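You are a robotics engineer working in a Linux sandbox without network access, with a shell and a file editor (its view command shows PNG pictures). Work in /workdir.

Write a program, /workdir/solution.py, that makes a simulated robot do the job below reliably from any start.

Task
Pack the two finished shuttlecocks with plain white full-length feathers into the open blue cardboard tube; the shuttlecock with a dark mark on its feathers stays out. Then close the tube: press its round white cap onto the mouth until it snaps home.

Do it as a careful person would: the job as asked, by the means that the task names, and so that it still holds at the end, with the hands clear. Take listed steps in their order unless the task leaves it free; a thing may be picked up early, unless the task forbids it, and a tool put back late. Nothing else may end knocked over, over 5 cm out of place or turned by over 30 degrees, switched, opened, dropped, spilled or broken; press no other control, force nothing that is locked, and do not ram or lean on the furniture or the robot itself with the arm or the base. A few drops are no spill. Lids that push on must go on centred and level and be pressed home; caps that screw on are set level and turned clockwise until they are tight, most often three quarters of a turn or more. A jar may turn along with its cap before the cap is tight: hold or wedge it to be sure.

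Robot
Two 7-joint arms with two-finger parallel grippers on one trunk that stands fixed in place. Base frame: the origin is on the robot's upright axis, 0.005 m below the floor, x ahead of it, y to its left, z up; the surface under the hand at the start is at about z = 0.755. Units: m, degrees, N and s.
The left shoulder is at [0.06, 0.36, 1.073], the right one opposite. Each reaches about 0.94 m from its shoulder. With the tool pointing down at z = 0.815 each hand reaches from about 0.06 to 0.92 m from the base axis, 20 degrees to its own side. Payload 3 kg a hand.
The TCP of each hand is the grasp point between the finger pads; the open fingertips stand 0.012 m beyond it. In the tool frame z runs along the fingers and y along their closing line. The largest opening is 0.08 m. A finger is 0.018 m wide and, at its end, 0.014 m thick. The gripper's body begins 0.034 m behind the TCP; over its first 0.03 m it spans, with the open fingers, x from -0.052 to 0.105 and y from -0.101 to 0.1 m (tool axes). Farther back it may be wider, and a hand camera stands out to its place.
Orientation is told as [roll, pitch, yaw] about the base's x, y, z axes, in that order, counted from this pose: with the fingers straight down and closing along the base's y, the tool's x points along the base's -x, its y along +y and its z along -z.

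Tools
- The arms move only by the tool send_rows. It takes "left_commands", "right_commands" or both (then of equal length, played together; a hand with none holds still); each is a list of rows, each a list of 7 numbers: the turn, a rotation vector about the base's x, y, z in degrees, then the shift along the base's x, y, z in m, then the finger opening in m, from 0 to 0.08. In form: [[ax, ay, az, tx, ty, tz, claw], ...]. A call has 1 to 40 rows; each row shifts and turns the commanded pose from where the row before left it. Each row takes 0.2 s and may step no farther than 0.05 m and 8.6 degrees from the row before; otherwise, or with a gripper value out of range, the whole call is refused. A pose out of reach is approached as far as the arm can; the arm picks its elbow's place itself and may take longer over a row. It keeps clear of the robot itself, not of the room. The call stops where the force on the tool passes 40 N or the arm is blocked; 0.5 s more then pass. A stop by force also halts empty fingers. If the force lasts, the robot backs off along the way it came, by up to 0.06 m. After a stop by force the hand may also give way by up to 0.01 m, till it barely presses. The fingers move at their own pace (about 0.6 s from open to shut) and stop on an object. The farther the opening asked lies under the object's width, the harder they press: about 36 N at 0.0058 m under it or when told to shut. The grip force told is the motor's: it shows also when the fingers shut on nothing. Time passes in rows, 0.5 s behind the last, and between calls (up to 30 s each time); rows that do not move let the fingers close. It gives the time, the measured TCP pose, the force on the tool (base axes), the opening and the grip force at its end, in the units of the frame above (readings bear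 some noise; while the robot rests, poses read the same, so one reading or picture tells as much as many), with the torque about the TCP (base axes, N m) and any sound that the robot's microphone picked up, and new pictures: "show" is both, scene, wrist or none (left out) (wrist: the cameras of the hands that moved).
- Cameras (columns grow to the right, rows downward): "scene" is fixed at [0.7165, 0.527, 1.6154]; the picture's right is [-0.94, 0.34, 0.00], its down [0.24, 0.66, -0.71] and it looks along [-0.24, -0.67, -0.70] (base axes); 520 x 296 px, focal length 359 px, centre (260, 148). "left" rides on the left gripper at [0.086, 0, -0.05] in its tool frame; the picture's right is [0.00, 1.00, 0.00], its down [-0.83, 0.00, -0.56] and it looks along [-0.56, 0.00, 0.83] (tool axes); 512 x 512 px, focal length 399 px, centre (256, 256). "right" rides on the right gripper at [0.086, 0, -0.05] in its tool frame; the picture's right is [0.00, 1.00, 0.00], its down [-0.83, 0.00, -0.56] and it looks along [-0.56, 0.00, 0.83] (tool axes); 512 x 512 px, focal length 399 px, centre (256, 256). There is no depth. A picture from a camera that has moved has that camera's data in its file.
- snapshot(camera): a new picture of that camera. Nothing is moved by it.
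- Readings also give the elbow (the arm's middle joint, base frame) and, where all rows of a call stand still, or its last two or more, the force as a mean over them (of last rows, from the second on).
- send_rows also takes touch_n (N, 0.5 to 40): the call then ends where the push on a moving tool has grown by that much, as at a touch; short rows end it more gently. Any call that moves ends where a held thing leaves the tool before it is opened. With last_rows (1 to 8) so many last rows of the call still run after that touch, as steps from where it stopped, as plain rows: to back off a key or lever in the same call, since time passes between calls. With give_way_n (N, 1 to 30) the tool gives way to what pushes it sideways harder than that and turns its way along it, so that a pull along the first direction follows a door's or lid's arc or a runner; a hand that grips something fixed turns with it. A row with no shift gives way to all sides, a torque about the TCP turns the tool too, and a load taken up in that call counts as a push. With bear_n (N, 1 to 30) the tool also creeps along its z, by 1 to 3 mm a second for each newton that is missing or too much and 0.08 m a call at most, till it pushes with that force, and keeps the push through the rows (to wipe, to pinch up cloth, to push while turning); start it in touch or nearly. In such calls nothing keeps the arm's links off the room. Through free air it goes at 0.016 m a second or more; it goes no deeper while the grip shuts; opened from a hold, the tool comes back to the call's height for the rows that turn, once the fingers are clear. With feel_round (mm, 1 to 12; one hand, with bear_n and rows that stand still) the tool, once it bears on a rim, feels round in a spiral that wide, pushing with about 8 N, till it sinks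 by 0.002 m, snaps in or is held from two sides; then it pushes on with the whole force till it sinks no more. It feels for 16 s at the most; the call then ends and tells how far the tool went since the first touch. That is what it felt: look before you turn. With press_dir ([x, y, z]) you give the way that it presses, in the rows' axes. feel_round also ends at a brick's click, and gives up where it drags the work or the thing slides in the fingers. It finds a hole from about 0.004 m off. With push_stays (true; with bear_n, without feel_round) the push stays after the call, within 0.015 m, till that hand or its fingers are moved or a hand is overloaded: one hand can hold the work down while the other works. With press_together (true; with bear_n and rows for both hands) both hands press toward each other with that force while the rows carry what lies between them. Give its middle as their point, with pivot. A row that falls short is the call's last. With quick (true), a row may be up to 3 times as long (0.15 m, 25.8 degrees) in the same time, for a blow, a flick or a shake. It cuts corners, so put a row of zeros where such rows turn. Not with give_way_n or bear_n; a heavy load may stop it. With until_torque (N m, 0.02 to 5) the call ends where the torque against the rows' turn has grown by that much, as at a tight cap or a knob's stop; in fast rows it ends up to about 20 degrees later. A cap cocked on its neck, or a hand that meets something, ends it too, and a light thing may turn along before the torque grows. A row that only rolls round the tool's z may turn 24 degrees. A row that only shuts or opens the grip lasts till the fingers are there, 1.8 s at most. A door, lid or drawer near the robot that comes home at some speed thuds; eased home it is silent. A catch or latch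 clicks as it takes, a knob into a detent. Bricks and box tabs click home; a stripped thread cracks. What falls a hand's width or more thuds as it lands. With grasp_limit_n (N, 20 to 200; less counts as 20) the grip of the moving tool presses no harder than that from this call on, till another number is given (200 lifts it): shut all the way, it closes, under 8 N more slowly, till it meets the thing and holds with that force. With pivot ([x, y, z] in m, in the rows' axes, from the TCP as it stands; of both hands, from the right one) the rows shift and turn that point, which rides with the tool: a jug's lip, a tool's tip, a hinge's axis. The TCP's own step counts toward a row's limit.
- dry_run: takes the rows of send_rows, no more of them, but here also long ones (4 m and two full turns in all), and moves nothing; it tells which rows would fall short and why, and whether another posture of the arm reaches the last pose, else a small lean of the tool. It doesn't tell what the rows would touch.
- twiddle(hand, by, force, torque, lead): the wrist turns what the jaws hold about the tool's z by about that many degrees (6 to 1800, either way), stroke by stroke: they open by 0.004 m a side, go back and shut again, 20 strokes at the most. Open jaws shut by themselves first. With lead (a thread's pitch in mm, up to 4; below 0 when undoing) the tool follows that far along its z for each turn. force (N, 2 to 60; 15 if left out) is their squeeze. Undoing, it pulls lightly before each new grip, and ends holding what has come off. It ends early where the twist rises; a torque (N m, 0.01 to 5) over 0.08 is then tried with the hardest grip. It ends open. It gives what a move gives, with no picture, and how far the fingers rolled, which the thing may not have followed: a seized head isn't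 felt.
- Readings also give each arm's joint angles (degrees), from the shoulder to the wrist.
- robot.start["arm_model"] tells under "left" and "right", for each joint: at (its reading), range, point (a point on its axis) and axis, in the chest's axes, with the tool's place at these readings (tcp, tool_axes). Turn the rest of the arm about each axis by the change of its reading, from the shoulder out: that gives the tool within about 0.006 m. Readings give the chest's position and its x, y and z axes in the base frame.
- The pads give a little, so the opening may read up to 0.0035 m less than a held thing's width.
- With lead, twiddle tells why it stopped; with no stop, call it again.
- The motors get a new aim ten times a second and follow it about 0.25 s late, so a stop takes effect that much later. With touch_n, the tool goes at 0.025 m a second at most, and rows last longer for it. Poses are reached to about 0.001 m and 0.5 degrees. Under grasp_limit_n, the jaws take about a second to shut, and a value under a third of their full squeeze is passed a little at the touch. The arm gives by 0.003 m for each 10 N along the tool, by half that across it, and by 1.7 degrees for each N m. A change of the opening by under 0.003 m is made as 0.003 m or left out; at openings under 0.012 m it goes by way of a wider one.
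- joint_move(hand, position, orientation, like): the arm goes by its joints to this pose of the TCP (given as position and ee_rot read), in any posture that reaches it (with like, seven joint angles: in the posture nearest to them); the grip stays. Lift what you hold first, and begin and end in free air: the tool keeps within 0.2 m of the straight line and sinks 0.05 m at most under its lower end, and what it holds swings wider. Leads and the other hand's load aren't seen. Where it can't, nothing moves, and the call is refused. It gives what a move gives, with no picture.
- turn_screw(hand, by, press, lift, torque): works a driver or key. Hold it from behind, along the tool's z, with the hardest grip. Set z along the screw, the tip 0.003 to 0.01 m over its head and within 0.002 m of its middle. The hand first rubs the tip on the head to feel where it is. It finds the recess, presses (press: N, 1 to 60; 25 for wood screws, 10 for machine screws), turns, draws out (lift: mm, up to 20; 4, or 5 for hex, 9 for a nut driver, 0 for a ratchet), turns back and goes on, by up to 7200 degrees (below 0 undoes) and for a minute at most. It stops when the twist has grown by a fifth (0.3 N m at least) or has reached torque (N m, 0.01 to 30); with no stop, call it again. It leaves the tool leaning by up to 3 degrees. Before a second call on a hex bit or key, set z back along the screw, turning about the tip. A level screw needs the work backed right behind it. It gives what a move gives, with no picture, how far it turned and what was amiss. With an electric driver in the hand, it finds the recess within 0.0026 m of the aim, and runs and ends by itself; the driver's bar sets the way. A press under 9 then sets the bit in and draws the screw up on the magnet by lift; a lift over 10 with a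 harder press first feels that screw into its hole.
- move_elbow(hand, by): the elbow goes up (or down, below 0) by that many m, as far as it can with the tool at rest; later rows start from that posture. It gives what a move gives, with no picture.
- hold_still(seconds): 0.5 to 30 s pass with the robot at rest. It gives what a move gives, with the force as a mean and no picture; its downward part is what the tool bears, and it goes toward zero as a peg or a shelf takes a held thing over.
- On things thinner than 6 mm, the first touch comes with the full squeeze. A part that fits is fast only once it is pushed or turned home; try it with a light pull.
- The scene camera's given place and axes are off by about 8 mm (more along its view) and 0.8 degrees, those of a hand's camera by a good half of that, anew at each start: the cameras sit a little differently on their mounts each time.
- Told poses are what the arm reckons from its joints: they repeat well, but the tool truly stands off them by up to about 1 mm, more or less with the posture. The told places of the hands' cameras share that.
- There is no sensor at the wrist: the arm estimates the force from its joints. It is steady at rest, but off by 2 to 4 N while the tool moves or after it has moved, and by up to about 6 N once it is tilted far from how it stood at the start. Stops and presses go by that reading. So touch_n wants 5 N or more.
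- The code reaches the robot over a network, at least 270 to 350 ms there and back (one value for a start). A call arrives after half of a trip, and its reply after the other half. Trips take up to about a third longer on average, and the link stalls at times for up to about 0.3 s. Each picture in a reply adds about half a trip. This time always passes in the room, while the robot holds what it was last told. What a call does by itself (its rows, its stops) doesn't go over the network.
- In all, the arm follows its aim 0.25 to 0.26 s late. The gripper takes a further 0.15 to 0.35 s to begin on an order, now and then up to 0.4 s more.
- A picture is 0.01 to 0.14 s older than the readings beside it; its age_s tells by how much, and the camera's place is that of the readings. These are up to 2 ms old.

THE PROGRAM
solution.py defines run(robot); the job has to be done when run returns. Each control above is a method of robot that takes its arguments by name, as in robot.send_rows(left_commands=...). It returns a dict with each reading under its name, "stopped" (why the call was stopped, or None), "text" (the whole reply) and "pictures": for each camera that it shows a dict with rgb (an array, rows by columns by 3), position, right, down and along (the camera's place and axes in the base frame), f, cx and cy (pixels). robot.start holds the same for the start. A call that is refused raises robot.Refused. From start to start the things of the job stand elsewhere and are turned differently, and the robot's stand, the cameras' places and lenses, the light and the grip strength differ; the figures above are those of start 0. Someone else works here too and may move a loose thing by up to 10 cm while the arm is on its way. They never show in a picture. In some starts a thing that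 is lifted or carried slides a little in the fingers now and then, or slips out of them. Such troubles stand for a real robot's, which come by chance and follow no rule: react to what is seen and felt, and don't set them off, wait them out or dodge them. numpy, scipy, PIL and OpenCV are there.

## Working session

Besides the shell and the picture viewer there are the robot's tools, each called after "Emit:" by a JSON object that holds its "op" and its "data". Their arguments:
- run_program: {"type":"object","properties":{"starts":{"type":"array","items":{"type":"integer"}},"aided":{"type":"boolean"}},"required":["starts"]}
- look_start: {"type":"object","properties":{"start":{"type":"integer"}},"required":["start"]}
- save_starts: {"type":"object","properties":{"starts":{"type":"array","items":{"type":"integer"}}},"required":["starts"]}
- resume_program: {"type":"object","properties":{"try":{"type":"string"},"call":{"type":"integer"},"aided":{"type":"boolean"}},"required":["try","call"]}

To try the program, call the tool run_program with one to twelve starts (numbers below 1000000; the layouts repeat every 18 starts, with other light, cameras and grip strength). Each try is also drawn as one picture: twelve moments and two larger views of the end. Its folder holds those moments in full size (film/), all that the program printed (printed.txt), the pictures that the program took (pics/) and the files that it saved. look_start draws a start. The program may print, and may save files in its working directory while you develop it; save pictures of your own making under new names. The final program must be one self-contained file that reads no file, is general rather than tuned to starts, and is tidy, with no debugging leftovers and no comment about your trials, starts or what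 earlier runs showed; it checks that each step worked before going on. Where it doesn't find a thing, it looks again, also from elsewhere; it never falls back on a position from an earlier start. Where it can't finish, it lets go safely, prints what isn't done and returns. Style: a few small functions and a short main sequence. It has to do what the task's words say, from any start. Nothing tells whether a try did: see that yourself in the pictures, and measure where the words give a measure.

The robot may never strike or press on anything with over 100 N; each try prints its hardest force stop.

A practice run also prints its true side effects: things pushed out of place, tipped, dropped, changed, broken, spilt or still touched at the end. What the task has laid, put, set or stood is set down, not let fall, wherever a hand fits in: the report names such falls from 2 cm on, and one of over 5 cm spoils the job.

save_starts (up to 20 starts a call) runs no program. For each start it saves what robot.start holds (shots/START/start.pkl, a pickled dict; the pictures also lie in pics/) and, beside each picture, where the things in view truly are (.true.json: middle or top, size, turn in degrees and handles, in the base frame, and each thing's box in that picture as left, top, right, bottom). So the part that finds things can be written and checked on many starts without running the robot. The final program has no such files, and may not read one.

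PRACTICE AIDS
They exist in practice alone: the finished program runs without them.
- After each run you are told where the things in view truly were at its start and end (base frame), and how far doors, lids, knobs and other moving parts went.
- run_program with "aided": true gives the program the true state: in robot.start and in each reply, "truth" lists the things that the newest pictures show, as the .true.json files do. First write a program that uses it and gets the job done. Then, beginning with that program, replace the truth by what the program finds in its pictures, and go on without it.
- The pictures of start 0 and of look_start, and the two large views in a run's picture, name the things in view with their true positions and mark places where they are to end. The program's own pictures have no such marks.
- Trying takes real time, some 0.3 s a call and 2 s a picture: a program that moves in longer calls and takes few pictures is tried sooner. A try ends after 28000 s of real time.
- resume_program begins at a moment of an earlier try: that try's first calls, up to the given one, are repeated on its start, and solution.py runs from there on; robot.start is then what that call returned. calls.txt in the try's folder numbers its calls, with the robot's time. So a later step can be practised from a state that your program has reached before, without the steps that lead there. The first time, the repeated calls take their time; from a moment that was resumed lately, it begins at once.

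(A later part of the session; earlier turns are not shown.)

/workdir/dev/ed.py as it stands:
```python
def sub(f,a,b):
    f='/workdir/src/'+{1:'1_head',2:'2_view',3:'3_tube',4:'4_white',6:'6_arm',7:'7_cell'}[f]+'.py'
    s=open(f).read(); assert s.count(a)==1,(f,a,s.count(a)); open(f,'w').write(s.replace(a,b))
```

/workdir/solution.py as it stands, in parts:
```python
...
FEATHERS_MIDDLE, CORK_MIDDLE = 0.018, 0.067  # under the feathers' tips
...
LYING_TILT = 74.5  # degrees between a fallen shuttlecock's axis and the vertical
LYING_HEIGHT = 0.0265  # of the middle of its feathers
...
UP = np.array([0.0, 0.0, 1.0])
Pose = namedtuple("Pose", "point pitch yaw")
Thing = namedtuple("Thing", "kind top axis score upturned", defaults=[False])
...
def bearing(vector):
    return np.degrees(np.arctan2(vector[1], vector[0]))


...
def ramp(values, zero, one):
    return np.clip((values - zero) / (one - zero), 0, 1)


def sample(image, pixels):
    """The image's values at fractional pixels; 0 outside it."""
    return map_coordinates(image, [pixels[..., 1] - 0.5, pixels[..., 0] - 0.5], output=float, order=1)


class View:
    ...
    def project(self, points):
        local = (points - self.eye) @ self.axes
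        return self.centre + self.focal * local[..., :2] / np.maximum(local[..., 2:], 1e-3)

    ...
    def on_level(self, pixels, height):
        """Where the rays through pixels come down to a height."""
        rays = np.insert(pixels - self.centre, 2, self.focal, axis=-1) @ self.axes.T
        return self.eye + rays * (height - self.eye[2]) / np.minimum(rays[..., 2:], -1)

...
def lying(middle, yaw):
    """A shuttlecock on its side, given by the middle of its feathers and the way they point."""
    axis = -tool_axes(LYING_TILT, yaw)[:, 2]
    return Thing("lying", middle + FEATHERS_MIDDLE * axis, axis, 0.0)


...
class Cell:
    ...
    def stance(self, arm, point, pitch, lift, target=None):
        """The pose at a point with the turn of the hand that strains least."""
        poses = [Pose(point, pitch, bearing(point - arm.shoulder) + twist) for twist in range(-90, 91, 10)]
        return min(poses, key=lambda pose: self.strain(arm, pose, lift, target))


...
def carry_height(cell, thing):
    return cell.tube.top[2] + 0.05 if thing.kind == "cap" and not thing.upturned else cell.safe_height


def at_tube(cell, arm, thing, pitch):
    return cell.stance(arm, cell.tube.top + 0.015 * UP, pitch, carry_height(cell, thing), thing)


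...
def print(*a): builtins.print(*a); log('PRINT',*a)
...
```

```bash
cd /workdir; cat src/7_cell.py
```

```text
# ---------------------------------------------------------------- what is where

class Cell:
    """Both arms, what they have seen on the bench, and how far the job has come."""

    def __init__(self, robot):
        self.arms = [Arm(robot, "left"), Arm(robot, "right")]  # the one at work comes first
        self.tube = None
        self.mouth_clear = False
        self.things, self.fixtures, self.doubted = [], [], []
        self.packed = self.slipped_at_mouth = 0

    @property
    def bench(self):
        return self.tube.top[2] - TUBE_HEIGHT if self.tube else ROUGH_BENCH_HEIGHT

    @property
    def safe_height(self):
        """Where a hand with a shuttlecock in it passes over the tube."""
        return self.bench + TUBE_HEIGHT + 0.1

    def seen(self, *kinds):
        """Things of these kinds, in that order; those that failed a closer look come last."""
        return sorted((thing for kind in kinds for thing in self.things if thing.kind == kind), key=self.doubts)

    def doubts(self, thing):
        return sum(apart(thing.top, place) < 0.02 for place in self.doubted)

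    def withdraw(self, arm):
        pose = arm.on_own_side(*WAITING)
        if apart(arm.tcp, pose.point) > 0.01:
            arm.travel(pose, self.safe_height)

    def use(self, arm):
        """Clear the way for one arm."""
        self.arms.sort(key=lambda other: other is not arm)
        self.withdraw(self.arms[1])

    def obstacles(self, target):
        """All that stands on the bench but the target, as upright columns: x, y, top, radius."""
        return np.array([(*thing.top[:2], max(thing.top[2], self.bench + 0.065 * (thing.kind == "lying")), TUBE_RADIUS)
                         for thing in [self.tube] + self.things if thing and thing is not target] + self.fixtures)

    def free_spots(self, target, height):
        columns = self.obstacles(target)
        spots = [np.append(spot, self.bench + height) for spot in WORK_SPOTS]
        return [spot for spot in spots if min(apart(spot, columns[:, :3]) - columns[:, 3]) > 0.07]

    def strain(self, arm, pose, lift, target=None):
        """How awkward it is to take a pose and rise from it to a height; infinite if that cannot be done safely."""
        stretches = [arm.stretch(pose), arm.stretch(at_height(pose, lift))]
        if max(stretches) > STRETCHED or min(stretches) < FOLDED:
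            return np.inf
        columns = np.array([(0, 0, self.bench, 10.0), *self.obstacles(target)])
        middles, radii = arm.balls(pose)
        beside = np.maximum(apart(middles[:, None], columns[:, :3]) - columns[:, 3], 0)
        gaps = np.hypot(beside, np.maximum(middles[:, 2:] - columns[:, 2], 0)) - radii[:, None]
        gaps[:4, apart(pose.point, columns[:, :3]) < columns[:, 3]] = 1  # the fingers may near what is under them
        if gaps.min() < 0.003:
            return np.inf
        twist = (pose.yaw - bearing(pose.point - arm.shoulder)) / 90
        return (abs(pose.pitch) / 40 + (pose.yaw / 90) ** 2 / 2 + twist ** 2 * (0.5 + abs(pose.pitch) / 10)
                + 2 * ramp(gaps.min(), 0.03, 0) ** 2 + ramp(max(stretches), 0.69, 0.72) + ramp(min(stretches), 0.38, 0.3))

    def stance(self, arm, point, pitch, lift, target=None):
        """The pose at a point with the turn of the hand that strains least."""
        poses = [Pose(point, pitch, bearing(point - arm.shoulder) + twist) for twist in range(-90, 91, 10)]
        return min(poses, key=lambda pose: self.strain(arm, pose, lift, target))


def see_tube(view, mouth):
    """The tube near a place, the cap if it lies on it, and whether the mouth is clear."""
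    cap = match(view, match(view, Thing("cap", mouth + 0.008 * UP, UP, 0.0), 0.04), 0.01)
    cap = fit_cap(view, cap.top, 0.004) if cap.score > 0.5 else None
    if cap and cap.score > 0.6:
        tube = fit_tube(view, np.append(cap.top[:2], mouth[2]), grown(covered(view, cap, CAP_SHAPE), 5))
        if tube.score > 0.12 and apart(cap.top, tube.top) < TUBE_RADIUS:
            return tube, cap, False
    tube = fit_tube(view, mouth)
    if tube.score < 0.4:
        return None, None, False
    return tube, None, view.white[covered(view, tube, COLLAR_SHAPE)].mean() < 0.15


def inspect_tube(cell, views):
    """Take a close look at the tube where the views show its blue; tells whether it was found."""
    view = max(views, key=lambda view: view.blue.sum())
    for _ in range(3):
        foot = tube_foot(view, cell.bench)
        if foot is None:
            break
        mouth = foot + TUBE_HEIGHT * UP
        poses = [(arm, backed(Pose(mouth, pitch, bearing(mouth - arm.shoulder)), 0.11))
                 for arm in cell.arms for pitch in (-15, -30)]
        arm, pose = min(poses, key=lambda option: max(abs(option[0].stretch(option[1]) - 0.52), 0.17))
        cell.use(arm)
        arm.travel(pose, pose.point[2])
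        view = arm.look()
        tube, cap, cell.mouth_clear = see_tube(view, mouth)
        if tube:
            cell.tube, cell.things = tube._replace(axis=UP), [cap._replace(score=2.0)] if cap else []
            return True
    return False


def survey(cell):
    """Look over the bench, from more places if need be, until all that the job still needs has been found."""
    views, searched, tube_found = [], 0, False
    for vantage in VANTAGES:
        for arm in list(cell.arms):
            pose = arm.on_own_side(*vantage)
            if cell.strain(arm, pose, pose.point[2]) < np.inf:
                cell.use(arm)
                arm.travel(pose, cell.safe_height)
                views.append(arm.look())
        tube_found = tube_found or inspect_tube(cell, views[-2:])
        cell.fixtures = find_fixtures(views, cell.bench)
        if tube_found:
            found = [thing for view in views[searched:] for thing in find_things(view, cell.bench)]
            cell.things, searched = distinct(cell.things + found), len(views)
            sure = [thing.kind for thing in cell.things if not cell.doubts(thing)]
            if "cap" in sure and len(sure) - sure.count("cap") >= SHUTTLECOCKS - cell.packed:
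                return
    if not tube_found:
        raise Setback("the tube is nowhere to be seen")


# ---------------------------------------------------------------- reaching for things

def carry_height(cell, thing):
    return cell.tube.top[2] + 0.05 if thing.kind == "cap" and not thing.upturned else cell.safe_height


def at_tube(cell, arm, thing, pitch):
    return cell.stance(arm, cell.tube.top + 0.015 * UP, pitch, carry_height(cell, thing), thing)


def routes_to_tube(cell, thing):
    """An arm, a pose to take a thing in, and a pose in which it is upright over the tube."""
    point = thing.top - 0.005 * thing.axis * (thing.kind != "cap")
    for arm, pitch in product(cell.arms, range(-50, 51, 5)):
        if thing.kind == "lying":
            side = np.sign(pitch + 0.1)
            yield arm, Pose(point, pitch - side * LYING_TILT, bearing(-side * thing.axis)), at_tube(cell, arm, thing, pitch)
        elif -45 <= pitch <= 0 and not thing.upturned:
            yield arm, cell.stance(arm, point, pitch, carry_height(cell, thing), thing), at_tube(cell, arm, thing, pitch)


def routes_to_bench(cell, thing, skew):
    """The same for standing an upturned cap on its edge, or for laying a shuttlecock by its cork where it is handier."""
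    if thing.upturned:
        for arm, spot, yaw in product(cell.arms, cell.free_spots(thing, CAP_RADIUS), range(-120, 121, 20)):
            yield arm, cell.stance(arm, thing.top, -25, cell.safe_height, thing), Pose(spot, 65, yaw)
    places = [lying(spot, yaw) for spot in cell.free_spots(thing, LYING_HEIGHT) for yaw in (-80, -40, 0, 40, 80)]
    if thing.kind == "lying" and places:
        goal = min(places, key=lambda place: min(effort(cell, thing, route) for route in routes_to_tube(cell, place)))
        for arm, pitch, turn in product(cell.arms, range(-30, 31, 10), {skew, -skew, 180 + skew, 180 - skew}):
            yield arm, by_cork(thing, pitch, turn), by_cork(goal, pitch, turn)


def by_cork(shuttlecock, pitch, turn):
    cork = shuttlecock.top - CORK_MIDDLE * shuttlecock.axis
    return Pose(cork + 0.003 * UP, pitch, bearing(heading(bearing(shuttlecock.axis) + turn)))


def effort(cell, thing, route):
    return sum(cell.strain(route[0], pose, carry_height(cell, thing), thing) for pose in route[1:])


def plan(cell, thing):
    """The easiest route for a thing that the arm can follow."""
    lift = carry_height(cell, thing)
    for routes in [routes_to_tube(cell, thing)] + [routes_to_bench(cell, thing, skew) for skew in (0, 25, 45)]:
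        possible = [route for route in routes if effort(cell, thing, route) < np.inf]
        for arm, grasp, release in sorted(possible, key=lambda route: effort(cell, thing, route))[:20]:
            cell.use(arm)
            if arm.can_follow(at_height(grasp, lift), grasp, at_height(grasp, lift), at_height(release, lift), release):
                return arm, grasp, release
    cell.doubted.append(thing.top)
    raise Setback("neither hand can take the next thing to the tube")


def approach(cell, thing):
    """Bring an open hand close over a thing and look again, following the thing if it has been moved."""
    for _ in range(4):
        arm, grasp, release = plan(cell, thing)
        near = backed(grasp, 0.06 if thing.kind == "standing" else 0.085)
        arm.travel(at_height(near, max(near.point[2], cell.tube.top[2] + 0.07)), cell.tube.top[2] + 0.07)
        if tube_has_moved(cell.arms[1].look(), cell.tube):
            raise Setback("the tube has been moved")
        arm.move(near)
        view = arm.look()
        if tube_has_moved(view, cell.tube):
            raise Setback("the tube has been moved")
        level = thing.top[2] - CAP_HEIGHT if thing.kind == "cap" else cell.bench
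        fresh = find_things(view, level, [thing])
        cell.things = distinct(fresh + [old._replace(score=0.0) for old in cell.things if old is not thing])
        alike = [new for new in fresh if (new.kind == "cap") == (thing.kind == "cap")]
        if not alike:
            cell.doubted.append(thing.top)
            break
        old, thing = thing, min(alike, key=lambda new: apart(new.top, thing.top))
        if (np.linalg.norm(thing.top - old.top) < 0.012 and np.linalg.norm(thing.axis - old.axis) < 0.08
                and thing.upturned == old.upturned):
            return arm, thing, grasp._replace(point=grasp.point + thing.top - old.top), release
    raise Setback("a thing is no longer where it was seen")


def carry_to_tube(cell, arm, thing, upright):
    """Bring the held thing upright over the tube's mouth, following the tube if it has been moved."""
    height = carry_height(cell, thing)
    for _ in range(4):
        pose = at_tube(cell, arm, thing, upright)
        if cell.strain(arm, pose, height, thing) == np.inf:
            break
        arm.travel(at_height(pose, height), height)
        view = arm.look()
        held = Thing(thing.kind, arm.tcp + 0.002 * UP, UP, 0.0)
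        hidden = grown(covered(view, held, CAP_SHAPE if thing.kind == "cap" else FEATHERS + CORK), 15)
        tube = fit_tube(view, cell.tube.top, hidden)
        if tube.score < 0.25:
            tube = seek_tube(cell, arm, pose)
        cell.tube = tube._replace(axis=UP)
        if not arm.holding:
            raise Setback("the held thing has slipped out")
        if apart(pose.point, tube.top) < 0.008:
            over = pose._replace(point=np.append(tube.top[:2], height))
            arm.move(over)
            return over
    raise Setback("the tube cannot be reached with this grasp")


def set_down(cell, arm, pose):
    """Lower the held thing onto the bench."""
    arm.travel(at_height(pose, pose.point[2] + 0.015), cell.safe_height)
    arm.shift(-0.022 * UP, step=0.002, touch_n=6)


def seek_tube(cell, arm, pose):
    """Find the tube from farther back, looking past the held thing on either side."""
    for aside in (0.08, -0.08):
        spot = pose.point + aside * heading(pose.yaw + 90) + 0.03 * heading(pose.yaw)
        arm.move(backed(Pose(spot, np.clip(pose.pitch, -40, -25), pose.yaw), 0.2))
        tube = fit_tube(arm.look(), cell.tube.top)
        if tube.score > 0.4:
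            return tube
    raise Setback("the tube is no longer where it was seen")


# ---------------------------------------------------------------- the steps of the job

def look_at_mouth(cell, arm):
    """Draw the open hand back from the tube's mouth and see how it is left."""
    arm.move(backed(arm.pose, 0.03), backed(Pose(cell.tube.top, np.clip(arm.pose.pitch, -38, -25), arm.pose.yaw), 0.08))
    return see_tube(arm.look(), cell.tube.top)


def pack_shuttlecock(cell):
    if not cell.mouth_clear:
        raise Setback("the mouth of the tube is not clear")
    arm, shuttlecock, grasp, release = approach(cell, cell.seen("standing", "lying")[0])
    arm.move(grasp, step=0.015)
    if release.point[2] < cell.tube.top[2]:
        arm.grip(2 * CORK_RADIUS + 0.002)
        set_down(cell, arm, release)
        arm.set_claw(OPEN)
        raise Setback("a fallen shuttlecock had to be laid where the hand can take it")
    arm.grip(2 * SKIRT_RADIUS)
    try:
        over = carry_to_tube(cell, arm, shuttlecock, release.pitch)
        arm.move(at_height(over, cell.tube.top[2] + 0.019), step=0.012)
    except Setback:
        arm.stay(3)
        cell.slipped_at_mouth += not arm.holding and apart(arm.tcp, cell.tube.top) < 0.08
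        raise
    arm.set_claw(OPEN)
    if not look_at_mouth(cell, arm)[2]:
        cell.slipped_at_mouth += 1
        raise Setback("the shuttlecock was not seen to go down the tube")
    cell.packed += 1


def take_cap(arm, cap, grasp):
    """The cap barely fits between the open fingers, so they come down beside it and slide round it."""
    tilt = np.radians(abs(grasp.pitch))
    over_top = (0.0122 * np.cos(tilt) + 0.009 * np.sin(tilt) + 0.0035 - CAP_HEIGHT) * UP
    ahead = heading(grasp.yaw)
    arm.open_wide()
    arm.move(grasp._replace(point=cap.top + over_top - 0.03 * ahead + 0.02 * UP))
    if arm.shift(-0.02 * UP, step=0.003, touch_n=6):
        arm.shift(0.002 * UP)
    seen = cap
    for _ in range(5):
        seen = fit_cap(arm.look(), seen.top, 0.012, cap.upturned)
        way = seen.top + over_top - arm.tcp
        if seen.score < 0.22 or abs(way[2]) > 0.006:
            break
        if np.linalg.norm(way) < 0.003:
            arm.shift(-0.012 * UP, step=0.001, touch_n=6)
            return arm.grip(2 * CAP_RADIUS)
        arm.shift(way - ahead * (way @ ahead))
        arm.shift(ahead * (way @ ahead), step=0.004)
    raise Setback("the cap did not come between the fingers")


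def turn_over(cell, arm, release):
    """Stand the held cap on its edge, lean it past the upright against the bench, and let it settle hollow side down."""
    drag = 0.021 * heading(release.yaw)
    set_down(cell, arm, release._replace(point=release.point - drag))
    arm.shift(drag, step=0.001, bear_n=10, press_dir=[0, 0, -1])
    arm.shift(0.0035 * UP)
    arm.open_wide()
    arm.shift(0.06 * UP, step=0.005)


def seating(cap, tube):
    """Where the cap's lower edge is from the tube's mouth: the offset across the tube, and the height."""
    offset = cap.top - CAP_HEIGHT * cap.axis - tube.top
    return offset - tube.axis * (offset @ tube.axis), offset @ tube.axis


def is_seated(cap, tube):
    across, height = seating(cap, tube)
    highest = height + CAP_RADIUS * np.linalg.norm(cap.axis - tube.axis)
    return np.linalg.norm(across) < 0.002 and -CAP_HEIGHT < highest < -0.004


def seat_cap(cell, arm):
    """Centre and level the held cap over the mouth by sight, and ease it down over the rim."""
    in_hand, misses, descents = np.zeros(3), 0, 0
    for _ in range(50):
        view = arm.look()
        cap = fit_cap(view, arm.tcp + in_hand, 0.008)
        tube = fit_tube(view, cell.tube.top, grown(covered(view, cap, CAP_SHAPE), 5))
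        if not arm.holding or cap.score < 0.35 or tube.score < 0.08 or descents > 6:
            break
        if is_seated(cap, tube):
            cell.tube = tube._replace(axis=UP)
            return
        in_hand, (across, height) = cap.top - arm.tcp, seating(cap, tube)
        lean = np.degrees((cap.axis - tube.axis) @ heading(arm.pose.yaw))
        levelled = arm.pose._replace(pitch=arm.pose.pitch - lean)
        if height < 0.0015:
            arm.shift((0.006 - height) * UP, step=0.004)
        elif abs(lean) > 2.5 and arm.stretch(levelled) < STRETCHED:
            arm.move(levelled)
        elif height > 0.007 or np.linalg.norm(across) > 0.0015:
            arm.shift((0.004 - height) * UP - across, step=0.01)
        elif np.linalg.norm(across) > 0.00032 + 0.00003 * misses:
            arm.nudge(-across / 2)
            misses += 1
        else:
            arm.stay(12, bear_n=8, press_dir=[0, 0, -1])
            misses, descents = 0, descents + 1
    raise Setback("the cap did not go over the rim")


def press_cap(cell, arm):
    """Press on the middle of the seated cap until it snaps home, then see that it sits right."""
    arm.open_wide()
    arm.shift((cell.tube.top[2] + 0.03 - arm.tcp[2]) * UP, step=0.01)
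    above = arm.pose._replace(point=cell.tube.top + 0.03 * UP)
    arm.set_claw(0.03)
    for force in (30, 35):
        arm.move(above)
        arm.shift(-0.036 * UP, step=0.0015, touch_n=force)
        if arm.heard_snap:
            break
    arm.shift(0.03 * UP)
    arm.set_claw(OPEN)
    tube, cap, _ = look_at_mouth(cell, arm)
    if not (cap and is_seated(cap, tube)):
        raise Setback("the cap does not sit on the tube")
    if not any(arm.heard_snap for arm in cell.arms):
        raise Setback("the cap has not snapped home")


def close_tube(cell):
    if not cell.seen("cap"):
        raise Setback("the cap is nowhere to be seen")
    cap = cell.seen("cap")[0]
    seated = is_seated(cap, cell.tube)
    arm, cap, grasp, release = approach(cell, cap)
    if not seated:
        take_cap(arm, cap, grasp)
        if cap.upturned:
            turn_over(cell, arm, release)
            raise Setback("the cap lay hollow side up and had to be turned over")
        carry_to_tube(cell, arm, cap, release.pitch)
        seat_cap(cell, arm)
    press_cap(cell, arm)


def let_go(cell):
    """Put whatever the working hand holds back where it was taken, and open the hand."""
    arm = cell.arms[0]
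    arm.stay(3)
    if arm.holding:
        with suppress(Setback):
            set_down(cell, arm, arm.gripped_at)
    arm.set_claw(OPEN)


def advance(cell):
    """Do the next step of the job; tells whether it was the last."""
    survey(cell)
    if cell.packed < SHUTTLECOCKS and cell.seen("standing", "lying"):
        pack_shuttlecock(cell)
        return False
    if cell.packed + cell.slipped_at_mouth < SHUTTLECOCKS:
        raise Setback("a plain shuttlecock is nowhere to be seen")
    close_tube(cell)
    return True


def run(robot):
    cell, closed, setbacks = Cell(robot), False, 0
    while not closed and setbacks < MOST_SETBACKS:
        try:
            closed = advance(cell)
        except (Setback, robot.Refused) as setback:
            print(f"Setback: {setback}")
            setbacks += 1
            let_go(cell)
    with suppress(Setback):
        cell.withdraw(cell.arms[0])
    if closed:
        print("Done: the plain shuttlecocks are in the tube and the cap has snapped home.")
    else:
        print(f"Not done: {cell.packed} of {SHUTTLECOCKS} shuttlecocks are packed and the tube is not closed.")
```

```bash
cd /workdir; python3 dev/end.py 'runs/047_*'; ls runs | tail -12; ls runs/047_start265 runs/047_start265/film; cat dev/end.py; awk 'length>120 {print FILENAME": "FNR": "length}' src/*.py
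```

```text
045_start253
046_start257
047_start260
047_start261
047_start262
047_start263
047_start265
047_start266
047_start267
047_start268
047_start270
047_start271
runs/047_start265:
calls.txt
film
film.png
joints.pkl
log.txt
pics
printed.txt
solution.py
views.pkl

runs/047_start265/film:
00_0s.png
01_22s.png
02_41s.png
03_61s.png
04_87s.png
05_106s.png
06_135s.png
07_158s.png
08_192s.png
09_226s.png
10_271s.png
11_318s.png
import sys
from lib import *
ims=[]
for p in sys.argv[1:]:
  for d in sorted(glob.glob(p)):
    L=pickle.load(open(d+'/views.pkl','rb')); f=cv2.imread(sorted(glob.glob(d+'/film/*'))[-1])
    ims.append(np.hstack([cv2.resize(f,(316,180),interpolation=cv2.INTER_AREA),small(np.ascontiguousarray(L[-1]['pic']['rgb'][...,::-1]),180,d.split('start')[-1])]))
sheet(ims,3)
src/1_head.py: 58: 122
src/3_tube.py: 58: 124
src/4_white.py: 51: 123
src/4_white.py: 91: 126
src/4_white.py: 137: 123
src/6_arm.py: 114: 123
src/7_cell.py: 63: 122
src/7_cell.py: 144: 124
src/7_cell.py: 146: 121
src/7_cell.py: 150: 121
src/7_cell.py: 307: 121
```

View /workdir/dev/m.png

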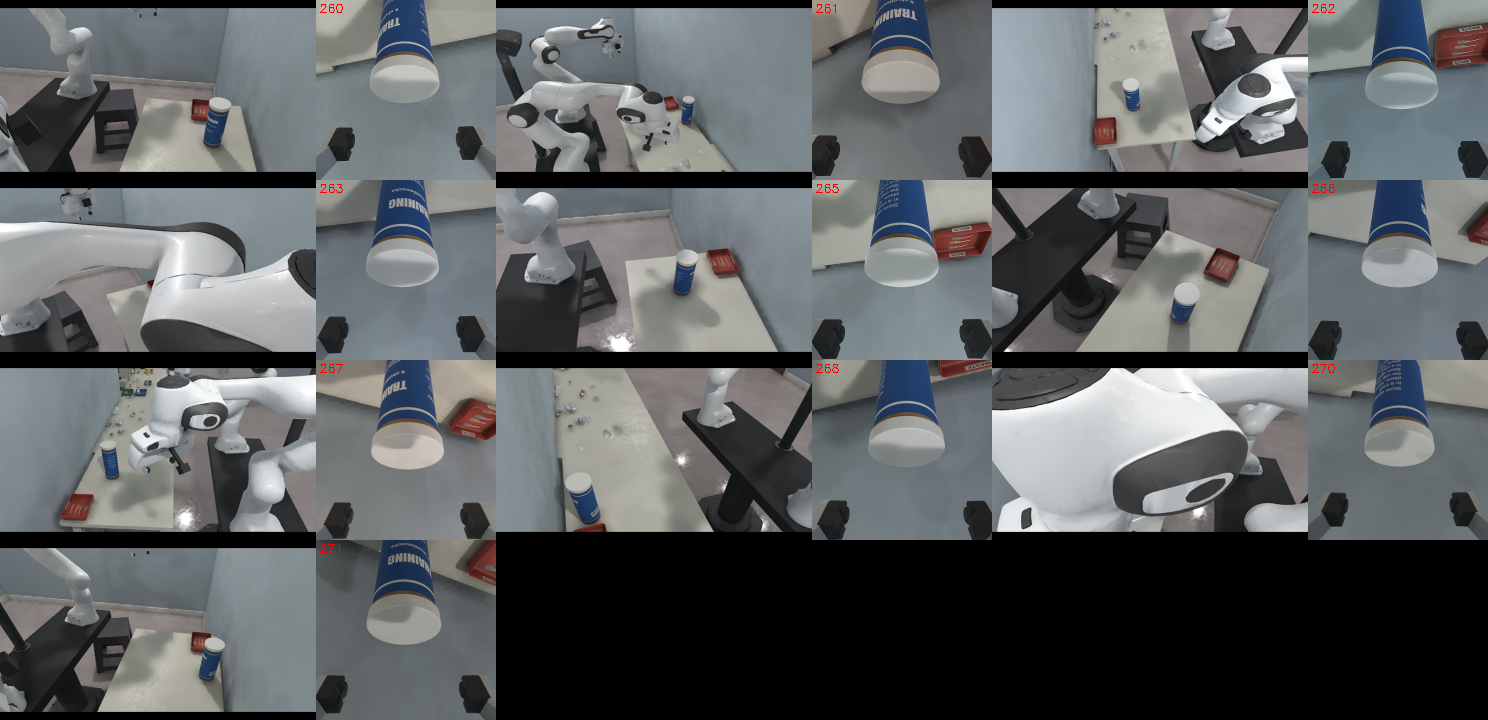

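```bash
cd /workdir; cp -r src src_backup_047; cd dev && python3 - <<'EOF'
from ed import sub
sub(1,'''WORK_SPOTS = [(x, y) for x in (0.55, 0.63) for y in (-0.1, -0.04, 0.02, 0.08, 0.14, 0.2)]  # on the bench between the arms
''','''
# Places on the bench between the arms where a fallen thing can be laid anew: x, y.
WORK_SPOTS = [(x, y) for x in (0.55, 0.63) for y in (-0.1, -0.04, 0.02, 0.08, 0.14, 0.2)]
''')
sub(3,'''            return np.concatenate([np.arcsinh(np.sum((moved - edges) * normals, axis=1) / slack) * clear, stiffness * lean])
''','''            off_edge = np.sum((moved - edges) * normals, axis=1)
            return np.concatenate([np.arcsinh(off_edge / slack) * clear, stiffness * lean])
''')
sub(4,'''    return thing._replace(top=thing.top + view.on_level(view.project(waist) + shift - span, waist[2]) - waist, score=score)
''','''    slide = view.on_level(view.project(waist) + shift - span, waist[2]) - waist
    return thing._replace(top=thing.top + slide, score=score)
''')
sub(4,'''            Thing("standing", feathers + FEATHERS_MIDDLE * UP, UP, 0.0), lying(view.on_level(pixel, bench + LYING_HEIGHT), 0)]
''','''            Thing("standing", feathers + FEATHERS_MIDDLE * UP, UP, 0.0),
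            lying(view.on_level(pixel, bench + LYING_HEIGHT), 0)]
''')
sub(4,'''        edge = edge | (sample(view.bench, view.project(grid)) * sample(view.wall, view.project(grid + [0.02, 0, 0])) > 0.9)
''','''        wall_behind = sample(view.wall, view.project(grid + [0.02, 0, 0]))
        edge = edge | (sample(view.bench, view.project(grid)) * wall_behind > 0.9)
''')
sub(6,'''"""The fingers often stop a little short of their widest, which the cap needs: stroke them until they get there."""''',
'''"""The cap needs the widest opening, which the fingers may stop short of: stroke them until they reach it."""''')
sub(7,'''                + 2 * ramp(gaps.min(), 0.03, 0) ** 2 + ramp(max(stretches), 0.69, 0.72) + ramp(min(stretches), 0.38, 0.3))
''','''                + ramp(max(stretches), 0.69, 0.72) + ramp(min(stretches), 0.38, 0.3)
                + 2 * ramp(gaps.min(), 0.03, 0) ** 2)
''')
sub(7,'''            yield arm, Pose(point, pitch - side * LYING_TILT, bearing(-side * thing.axis)), at_tube(cell, arm, thing, pitch)
        elif -45 <= pitch <= 0 and not thing.upturned:
            yield arm, cell.stance(arm, point, pitch, carry_height(cell, thing), thing), at_tube(cell, arm, thing, pitch)
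''','''            grasp = Pose(point, pitch - side * LYING_TILT, bearing(-side * thing.axis))
        elif -45 <= pitch <= 0 and not thing.upturned:
            grasp = cell.stance(arm, point, pitch, carry_height(cell, thing), thing)
        else:
            continue
        yield arm, grasp, at_tube(cell, arm, thing, pitch)
''')
sub(7,'''"""Stand the held cap on its edge, lean it past the upright against the bench, and let it settle hollow side down."""''',
'''"""Stand the held cap on its edge, lean it past the upright on the bench, and let it settle hollow side down."""''')
EOF
cd ..; cat src/*.py > solution.py; awk 'length>120 {print FILENAME": "FNR": "length}' solution.py
python3 - <<'EOF'
import ast,re,collections
s=open('/workdir/solution.py').read()
t=ast.parse(s)
names=[]
for n in ast.walk(t):
    if isinstance(n,(ast.FunctionDef,ast.ClassDef)): names.append(n.name)
    if isinstance(n,ast.Name) and isinstance(n.ctx,ast.Store): names.append(n.id)
    if isinstance(n,ast.Attribute) and isinstance(n.ctx,ast.Store): names.append(n.attr)
    if isinstance(n,(ast.Import,ast.ImportFrom)): names+= [a.asname or a.name for a in n.names]
for n in sorted(set(names)):
    if len(re.findall(r'\b'+n+r'\b',s))<2: print('unused',n)
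# unused args / locals
for f in ast.walk(t):
    if isinstance(f,ast.FunctionDef):
        loads={n.id for n in ast.walk(f) if isinstance(n,ast.Name) and isinstance(n.ctx,ast.Load)}
        st={n.id for n in ast.walk(f) if isinstance(n,ast.Name) and isinstance(n.ctx,ast.Store)}|{a.arg for a in f.args.args}
        for n in st-loads-{'_'}: print('local',f.name,n)
        if f.end_lineno-f.lineno>24: print('long',f.name,f.end_lineno-f.lineno)
EOF
grep -n -B2 -A1 '^# -----' solution.py | head -60
```

```text
solution.py: 786: 121
long seat_cap 27
70-
71-
72:# ---------------------------------------------------------------- geometry
73-
--
110-
111-
112:# ---------------------------------------------------------------- cameras
113-
--
234-
235-
236:# ---------------------------------------------------------------- outlines of round things
237-
--
336-
337-
338:# ---------------------------------------------------------------- finding the cap and the shuttlecocks
339-
--
483-
484-
485:# ---------------------------------------------------------------- the arms
486-
--
631-
632-
633:# ---------------------------------------------------------------- what is where
634-
--
759-
760-
761:# ---------------------------------------------------------------- reaching for things
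762-
--
884-
885-
886:# ---------------------------------------------------------------- the steps of the job
887-
```

```bash
cd /workdir; cd dev && python3 - <<'EOF'
from ed import sub
sub(7,'''"""The same for standing an upturned cap on its edge, or for laying a shuttlecock by its cork where it is handier."""''',
'''"""The same for standing an upturned cap on its edge, or for laying a shuttlecock where it is handier."""''')
EOF
cd ..; cat src/*.py > solution.py; awk 'length>120' solution.py; python3 -c "import solution"; md5sum solution.py
```

```text
643fc070862aa55ef817ecb572e547d5  solution.py
```

Emit:
{"op": "run_program", "data": {"starts": [2000,2001,2002,2003,2004,2005,2006,2007,2008,2009,2010,2011]}}

```text
start 2000: the program ran to its end; ended at 686 s after 297 calls; force stops 0; side effects: none; picture: runs/048_start2000/film.png
truly, at the start (base frame, m): shuttlecock middle [0.43, 0.256, 0.789], turned 131.0 degrees; shuttlecock tube middle [0.578, 0.183, 0.861], turned -19.0 degrees; shuttlecock middle [0.448, 0.06, 0.789], turned 173.0 degrees
truly, at the end (base frame, m): shuttlecock middle [0.391, 0.179, 0.764], turned -81.0 degrees; shuttlecock tube middle [0.578, 0.183, 0.861], turned -19.0 degrees
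Setback: the fingers did not close on the middle of the thing
Setback: a plain shuttlecock is nowhere to be seen
Setback: a plain shuttlecock is nowhere to be seen
Setback: a plain shuttlecock is nowhere to be seen
Setback: the left hand fell short
Setback: the left hand fell short
Setback: a plain shuttlecock is nowhere to be seen
Setback: a plain shuttlecock is nowhere to be seen
Setback: a plain shuttlecock is nowhere to be seen
Setback: a plain shuttlecock is nowhere to be seen
Not done: 1 of 2 shuttlecocks are packed and the tube is not closed.

start 2001: the program ran to its end; ended at 189 s after 92 calls; force stops 0; side effects: none; picture: runs/048_start2001/film.png
truly, at the start (base frame, m): shuttlecock middle [0.483, 0.223, 0.783], turned -126.0 degrees; shuttlecock tube middle [0.656, -0.078, 0.856], turned -131.0 degrees; shuttlecock middle [0.496, 0.063, 0.783], turned -26.0 degrees
truly, at the end (base frame, m): shuttlecock tube middle [0.657, -0.078, 0.856], turned -131.0 degrees
Done: the plain shuttlecocks are in the tube and the cap has snapped home.

start 2002: the program ran to its end; ended at 158 s after 84 calls; force stops 0; side effects: none; picture: runs/048_start2002/film.png
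truly, at the start (base frame, m): shuttlecock middle [0.598, 0.12, 0.783], turned 12.0 degrees; shuttlecock tube middle [0.644, -0.099, 0.856], turned 175.0 degrees; shuttlecock middle [0.517, 0.024, 0.783], turned -101.0 degrees
truly, at the end (base frame, m): shuttlecock tube middle [0.644, -0.099, 0.856], turned 175.0 degrees
Done: the plain shuttlecocks are in the tube and the cap has snapped home.

start 2003: the program ran to its end; ended at 180 s after 84 calls; force stops 0; side effects: none; picture: runs/048_start2003/film.png
truly, at the start (base frame, m): shuttlecock middle [0.53, 0.206, 0.783], turned -69.0 degrees; shuttlecock tube middle [0.754, -0.218, 0.856], turned 20.0 degrees; shuttlecock middle [0.455, -0.095, 0.783], turned -147.0 degrees
truly, at the end (base frame, m): shuttlecock tube middle [0.755, -0.218, 0.856], turned 20.0 degrees
Done: the plain shuttlecocks are in the tube and the cap has snapped home.

start 2004: the program ran to its end; ended at 179 s after 84 calls; force stops 0; side effects: none; picture: runs/048_start2004/film.png
truly, at the start (base frame, m): shuttlecock middle [0.699, 0.107, 0.792], turned -1.0 degrees; shuttlecock tube middle [0.796, -0.057, 0.864], turned -74.0 degrees; shuttlecock middle [0.512, -0.083, 0.792], turned 140.0 degrees
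truly, at the end (base frame, m): shuttlecock tube middle [0.797, -0.057, 0.864], turned -74.0 degrees
Done: the plain shuttlecocks are in the tube and the cap has snapped home.

start 2005: the program ran to its end; ended at 185 s after 89 calls; force stops 0; side effects: none; picture: runs/048_start2005/film.png
truly, at the start (base frame, m): shuttlecock middle [0.436, 0.275, 0.795], turned 155.0 degrees; shuttlecock tube middle [0.622, 0.153, 0.867], turned -113.0 degrees; shuttlecock middle [0.434, 0.036, 0.795], turned 52.0 degrees
truly, at the end (base frame, m): shuttlecock tube middle [0.622, 0.153, 0.867], turned -113.0 degrees; tube cap middle [0.622, 0.153, 0.979], turned -77.0 degrees
Done: the plain shuttlecocks are in the tube and the cap has snapped home.

start 2006: the program ran to its end; ended at 194 s after 93 calls; force stops 0; side effects: none; picture: runs/048_start2006/film.png
truly, at the start (base frame, m): shuttlecock middle [0.537, 0.093, 0.798], turned -155.0 degrees; shuttlecock tube middle [0.774, 0.032, 0.87], turned -48.0 degrees; shuttlecock middle [0.63, 0.125, 0.798], turned 177.0 degrees; tube cap middle [0.562, -0.121, 0.762], turned -91.0 degrees
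truly, at the end (base frame, m): shuttlecock tube middle [0.774, 0.032, 0.87], turned -48.0 degrees
Done: the plain shuttlecocks are in the tube and the cap has snapped home.

start 2007: the program ran to its end; ended at 173 s after 87 calls; force stops 0; side effects: none; picture: runs/048_start2007/film.png
truly, at the start (base frame, m): shuttlecock middle [0.412, 0.118, 0.801], turned 152.0 degrees; shuttlecock tube middle [0.821, 0.02, 0.874], turned -93.0 degrees; shuttlecock middle [0.514, 0.205, 0.801], turned -21.0 degrees
truly, at the end (base frame, m): shuttlecock tube middle [0.821, 0.02, 0.874], turned -93.0 degrees; feather middle [0.553, -0.424, 0.777], turned 177.0 degrees; feather middle [0.524, -0.414, 0.77], turned -121.0 degrees
Done: the plain shuttlecocks are in the tube and the cap has snapped home.

start 2008: the program ran to its end; ended at 189 s after 87 calls; force stops 0; side effects: none; picture: runs/048_start2008/film.png
truly, at the start (base frame, m): shuttlecock middle [0.701, 0.312, 0.8], turned 29.0 degrees; shuttlecock tube middle [0.658, 0.115, 0.872], turned 115.0 degrees; shuttlecock middle [0.693, 0.218, 0.8], turned 95.0 degrees
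truly, at the end (base frame, m): shuttlecock tube middle [0.658, 0.115, 0.872], turned 115.0 degrees; feather middle [0.501, -0.413, 0.776], turned 172.0 degrees; feather middle [0.497, -0.447, 0.769], turned -143.0 degrees; feather middle [0.525, -0.413, 0.777], turned -178.0 degrees; feather middle [0.507, -0.446, 0.769], turned -148.0 degrees; feather middle [0.473, -0.401, 0.768], turned -125.0 degrees; feather middle [0.505, -0.422, 0.77], turned 123.0 degrees; feather middle [0.502, -0.395, 0.775], turned 154.0 degrees; feather middle [0.49, -0.443, 0.76], turned -173.0 degrees; feather middle [0.508, -0.428, 0.767], turned 162.0 degrees; feather middle [0.53, -0.44, 0.767], turned 171.0 degrees; feather middle [0.538, -0.405, 0.774], turned 169.0 degrees; feather middle [0.527, -0.41, 0.772], turned 149.0 degrees; feather middle [0.517, -0.385, 0.772], turned -157.0 degrees; feather middle [0.493, -0.427, 0.76], turned -175.0 degrees; feather middle [0.53, -0.416, 0.767], turned -173.0 degrees
Done: the plain shuttlecocks are in the tube and the cap has snapped home.

start 2009: the program ran to its end; ended at 191 s after 91 calls; force stops 0; side effects: none; picture: runs/048_start2009/film.png
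truly, at the start (base frame, m): shuttlecock middle [0.575, 0.201, 0.797], turned -56.0 degrees; shuttlecock tube middle [0.792, 0.061, 0.87], turned -125.0 degrees; shuttlecock middle [0.446, 0.012, 0.797], turned 171.0 degrees
truly, at the end (base frame, m): shuttlecock tube middle [0.793, 0.06, 0.87], turned -125.0 degrees; feather middle [0.531, -0.429, 0.773], turned 171.0 degrees; feather middle [0.504, -0.416, 0.765], turned -127.0 degrees; feather middle [0.526, -0.463, 0.766], turned -145.0 degrees; feather middle [0.555, -0.431, 0.774], turned -180.0 degrees; feather middle [0.536, -0.463, 0.767], turned -150.0 degrees; feather middle [0.535, -0.439, 0.767], turned 122.0 degrees; feather middle [0.532, -0.412, 0.772], turned 153.0 degrees
Done: the plain shuttlecocks are in the tube and the cap has snapped home.

start 2010: the program ran to its end; ended at 182 s after 88 calls; force stops 0; side effects: none; picture: runs/048_start2010/film.png
truly, at the start (base frame, m): shuttlecock middle [0.648, 0.025, 0.793], turned 66.0 degrees; shuttlecock tube middle [0.71, -0.107, 0.865], turned -30.0 degrees; shuttlecock middle [0.573, -0.08, 0.793], turned 63.0 degrees
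truly, at the end (base frame, m): shuttlecock tube middle [0.71, -0.107, 0.865], turned -30.0 degrees; feather middle [0.541, -0.492, 0.768], turned 168.0 degrees; feather middle [0.514, -0.478, 0.761], turned -129.0 degrees
Done: the plain shuttlecocks are in the tube and the cap has snapped home.

start 2011: the program ran to its end; ended at 187 s after 89 calls; force stops 0; side effects: none; picture: runs/048_start2011/film.png
truly, at the start (base frame, m): shuttlecock middle [0.489, 0.102, 0.796], turned -60.0 degrees; shuttlecock tube middle [0.606, 0.185, 0.869], turned 69.0 degrees; shuttlecock middle [0.477, 0.217, 0.796], turned 160.0 degrees; tube cap middle [0.675, -0.049, 0.761], turned -86.0 degrees
truly, at the end (base frame, m): shuttlecock tube middle [0.606, 0.185, 0.869], turned 69.0 degrees; tube cap middle [0.606, 0.185, 0.98], turned -81.0 degrees
Done: the plain shuttlecocks are in the tube and the cap has snapped home.
```

```bash
cd /workdir; ls runs/048_start2000/pics | head -60; head -50 runs/048_start2000/calls.txt | cut -c1-260; cat dev/lib.py
```

```text
000_left.json
000_left.png
000_right.json
000_right.png
000_scene.json
000_scene.png
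004_left.json
004_left.png
008_right.json
008_right.png
010_right.json
010_right.png
014_left.json
014_left.png
016_right.json
016_right.png
026_right.json
026_right.png
030_left.json
030_left.png
032_left.json
032_left.png
035_left.json
035_left.png
039_right.json
039_right.png
042_right.json
042_right.png
046_left.json
046_left.png
049_left.json
049_left.png
053_right.json
053_right.png
056_right.json
056_right.png
060_left.json
060_left.png
063_right.json
063_right.png
066_left.json
066_left.png
071_left.json
071_left.png
077_left.json
077_left.png
080_left.json
080_left.png
083_right.json
083_right.png
086_right.json
086_right.png
089_right.json
089_right.png
092_left.json
092_left.png
095_left.json
095_left.png
098_right.json
098_right.png
1 3.1 s send_rows
2 5.4 s send_rows
3 5.7 s snapshot
4 9.1 s send_rows
5 12.0 s send_rows
6 12.4 s snapshot
7 15.0 s send_rows
8 15.4 s snapshot
9 19.5 s dry_run
10 21.5 s send_rows
11 21.8 s snapshot
12 23.6 s send_rows
13 24.0 s snapshot
14 26.7 s send_rows
15 30.0 s send_rows
16 32.4 s send_rows
17 33.9 s send_rows
18 35.9 s send_rows
19 40.6 s send_rows
20 40.9 s snapshot
21 44.0 s send_rows
22 46.8 s send_rows
23 47.2 s snapshot
24 49.2 s send_rows
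25 49.5 s snapshot
26 54.8 s send_rows
27 55.1 s snapshot
28 57.7 s send_rows
29 59.9 s send_rows
30 60.3 s snapshot
31 65.2 s send_rows
32 65.6 s snapshot
33 69.1 s send_rows
34 72.4 s send_rows
35 72.7 s snapshot
36 78.9 s send_rows
37 79.2 s snapshot
38 82.2 s send_rows
39 85.3 s send_rows
40 85.7 s snapshot
41 91.3 s send_rows
42 91.7 s snapshot
43 96.1 s send_rows
44 99.6 s send_rows
45 99.9 s snapshot
46 101.2 s dry_run
47 103.6 s send_rows
48 104.1 s snapshot
49 106.1 s send_rows
50 106.4 s snapshot
import glob,pickle,json,time
for _f in sorted(glob.glob('/workdir/src/[0-9]*.py')): exec(compile(open(_f).read(),_f,'exec'))
np.set_printoptions(precision=2,suppress=True,linewidth=200)
def start_view(d,h):
    r=d[h+'_ee_rot']; m=fit_mount(d['pictures'][h],np.array(d[h+'_position']),tool_axes(r[1],r[2],r[0]))
    return View(d['pictures'][h],m if m is not None else np.zeros(4)),m
def runs(pat=('runs/015_*','runs/016_*')):
    for p in pat:
        for d in sorted(glob.glob('/workdir/'+p)):
            try: yield d.split('start')[-1],pickle.load(open(d+'/views.pkl','rb'))
            except FileNotFoundError: pass
def sheet(ims,cols,out='/workdir/dev/m.png'):
    H,W=ims[0].shape[:2]; o=np.zeros((H*((len(ims)+cols-1)//cols),W*cols,3),np.uint8)
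    for k,i in enumerate(ims): o[k//cols*H:(k//cols+1)*H,k%cols*W:(k%cols+1)*W]=i
    cv2.imwrite(out,o)
def bgr(v): return np.ascontiguousarray(v.rgb.astype(np.uint8)[...,::-1])
def small(im,s,txt=''):
    im=cv2.resize(im,(s,s),interpolation=cv2.INTER_AREA); cv2.putText(im,txt,(3,12),0,.4,(0,0,255),1); return im
ALL=('runs/015_*','runs/016_*','runs/017_*')
def prep(L):
    ms={'left':[],'right':[]}; cast={}
    for o in L:
        if o['tag']=='survey' and o['side'] not in cast:
            v=View(o['pic'],np.zeros(4),np.ones(3),o['tcp']+FINGERTIPS@o['axes'].T); x,y=np.meshgrid(np.arange(.5,.7,.005),np.arange(-.2,.2,.005)); px=v.project(np.stack([x,y,x*0+.75],-1)); px=px[v.within(px)].astype(int)
            c=np.log(cv2.GaussianBlur(v.rgb,(0,0),2)[px[:,1],px[:,0]]+4); m=c.mean(1,keepdims=True)
            cast[o['side']]=np.exp(np.median(c-m,0)+np.median(m))-4
    for o in L:
        if 'mount' in o: continue
        if o['claw']==OPEN:
            m=fit_mount(o['pic'],o['tcp'],o['axes'])
            if m is not None: ms[o['side']].append(m)
        o['mount']=np.median(ms[o['side']] or [np.zeros(4)],axis=0); o['cast']=cast.get(o['side'],0); o['nm']=len(ms[o['side']])
    return L
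def V(o): return View(o['pic'],o['mount'],o['cast'],o['tcp']+FINGERTIPS@o['axes'].T)
def tops(o,n): return [np.array([*t['centre'][:2],t['centre'][2]+{'shuttlecock':.0425,'shuttlecock tube':.115,'tube cap':.007}[n]]) for t in o['truth'] if t['name']==n]
def dots(im,px,c=(0,0,255)):
    for p in px: cv2.circle(im,tuple(np.round((p-.5)*16).astype(int).tolist()),14,c,-1,cv2.LINE_AA,4)
```

View /workdir/runs/048_start2000/film.png

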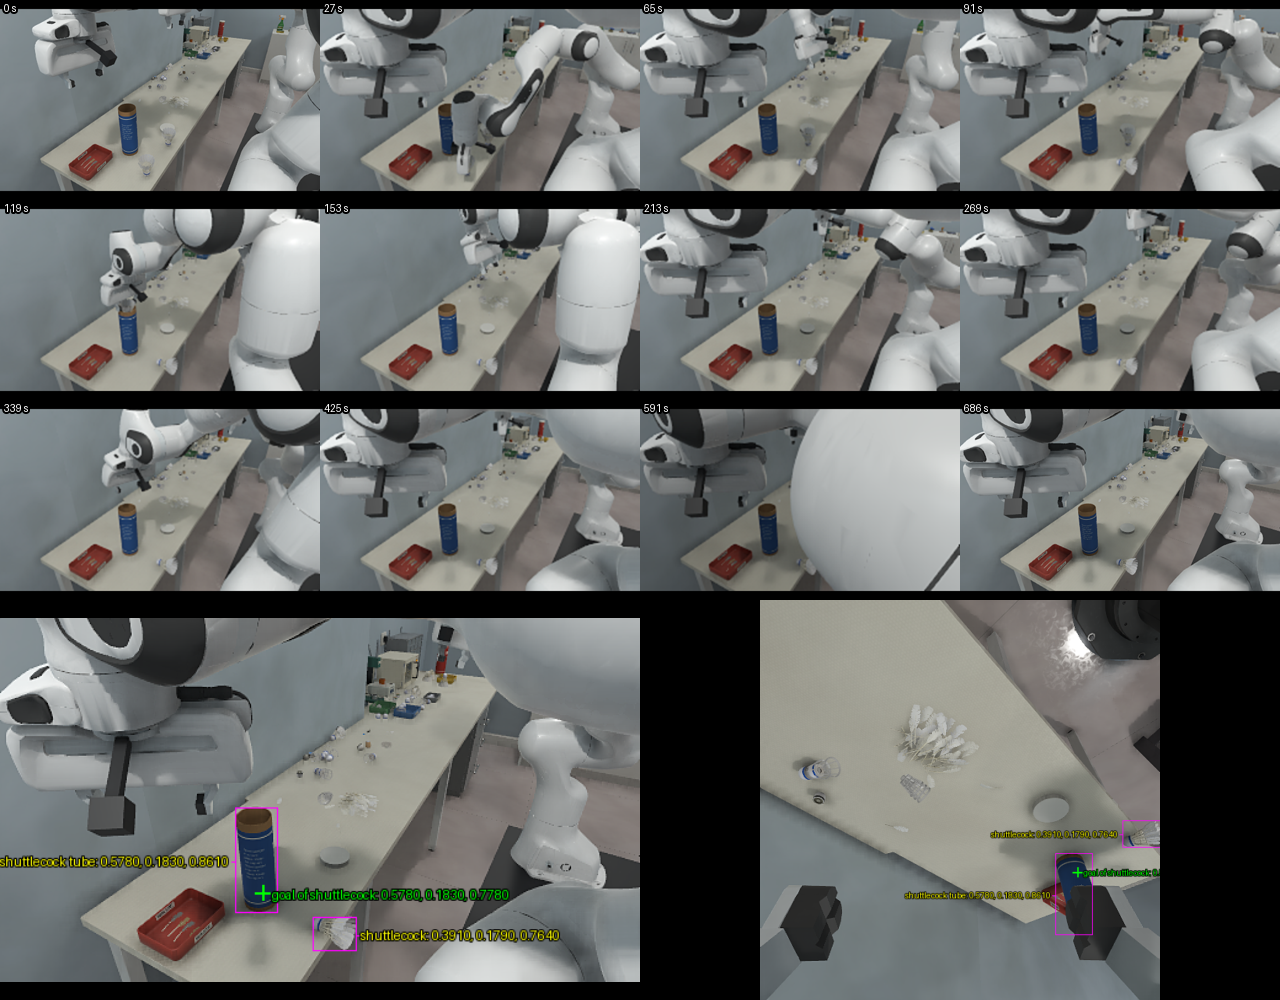

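```bash
cd /workdir; cat dev/trace.py; python3 - <<'EOF'
import cv2,numpy as np
d='runs/048_start2000/'
ims=[cv2.imread(d+'pics/'+n+'.png') for n in ('004_left','014_left','016_right','026_right','030_left')]
f=cv2.imread(sorted(__import__('glob').glob(d+'film/*'))[1]); print(f.shape)
ims.append(cv2.resize(f[f.shape[0]//2:, f.shape[1]*3//10:f.shape[1]*3//10+f.shape[0]//2],(512,512)))
cv2.imwrite('dev/m.png',np.vstack([np.hstack(ims[:3]),np.hstack(ims[3:])]))
EOF
```

```text
# ---- development trace (not part of the program)
import pickle, sys, traceback, builtins
_f=open('log.txt','w'); LOG=[]; JL=[]
np.set_printoptions(precision=4,suppress=True,linewidth=200)
def log(*a): _f.write(' '.join(map(str,a))+'\n'); _f.flush()
def print(*a): builtins.print(*a); log('PRINT',*a)
def brief(x):
    if isinstance(x,Thing): return f"<{x.kind} {(x.top*1e3).round(1).tolist()} ax{x.axis[:2].round(2).tolist()} {x.score:.2f}>"
    if isinstance(x,Pose): return f"P({(x.point*1e3).round(1).tolist()},{x.pitch:.0f},{x.yaw:.0f})"
    if isinstance(x,Arm): return x.side
    if isinstance(x,(list,tuple)): return '['+', '.join(map(brief,x))+']'
    if isinstance(x,float): return f'{x:.4f}'
    return str(x)
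def _wrap(n):
    f=globals()[n]
    def g(*a,**k):
        r=f(*a,**k); log('  ',n,'->',brief(a[0].things if n=='survey' else r[-1:] if n=='find_fixtures' else r)); return r
    globals()[n]=g
for _n in ('survey','see_tube','plan','approach','carry_to_tube','seek_tube','seating','fit_tube','tube_has_moved','find_fixtures','find_things'): _wrap(_n)
_look=Arm.look
def look(s):
    v=_look(s); r=s.robot.last; tag=sys._getframe(1).f_code.co_name
    tr=[t for t in r.get('truth',[]) if t['name'] in('shuttlecock','shuttlecock tube','tube cap')]
    LOG.append(dict(tag=tag,side=s.side,pic=r['pictures'][s.side],tcp=s.tcp,axes=s.axes,claw=s.claw,width=s.width,truth=tr,mount=np.median(s.mounts or [np.zeros(4)],axis=0),cast=s.bench_colour))
    log('LOOK',len(LOG)-1,tag,s.side,brief(s.pose),s.width,[(t['name'][-4:],t['centre'],t['tilt']) for t in tr]); return v
Arm.look=look
_run=run
def hook(robot,n,k): return None
def run(robot):
    class R:
        start=robot.start; Refused=robot.Refused
        def __getattr__(s,n):
            def f(**k):
                r=R.last=hook(robot,n,k) or getattr(robot,n)(**k)
                ex=[x[:170] for x in r['text'].split('\n') if not x.startswith(('left_','right_','chest','t:','truth','left joints','right joints','taken','stops so far'))]
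                for side in('left','right'):
                    if side+'_commands' in k and n=='send_rows': JL.append((r['t'],side,r[side+'_joint angles'],r[side+'_elbow'],r[side+'_position'],r[side+'_ee_rot'],r[side+'_wrist_force']))
                if ex: log(r.get('t'),n,ex)
                return r
            return f
    try: _run(R())
    except Exception: log(traceback.format_exc()); raise
    finally: pickle.dump(LOG,open('views.pkl','wb')); pickle.dump(JL,open('joints.pkl','wb'))
(400, 640, 3)
```

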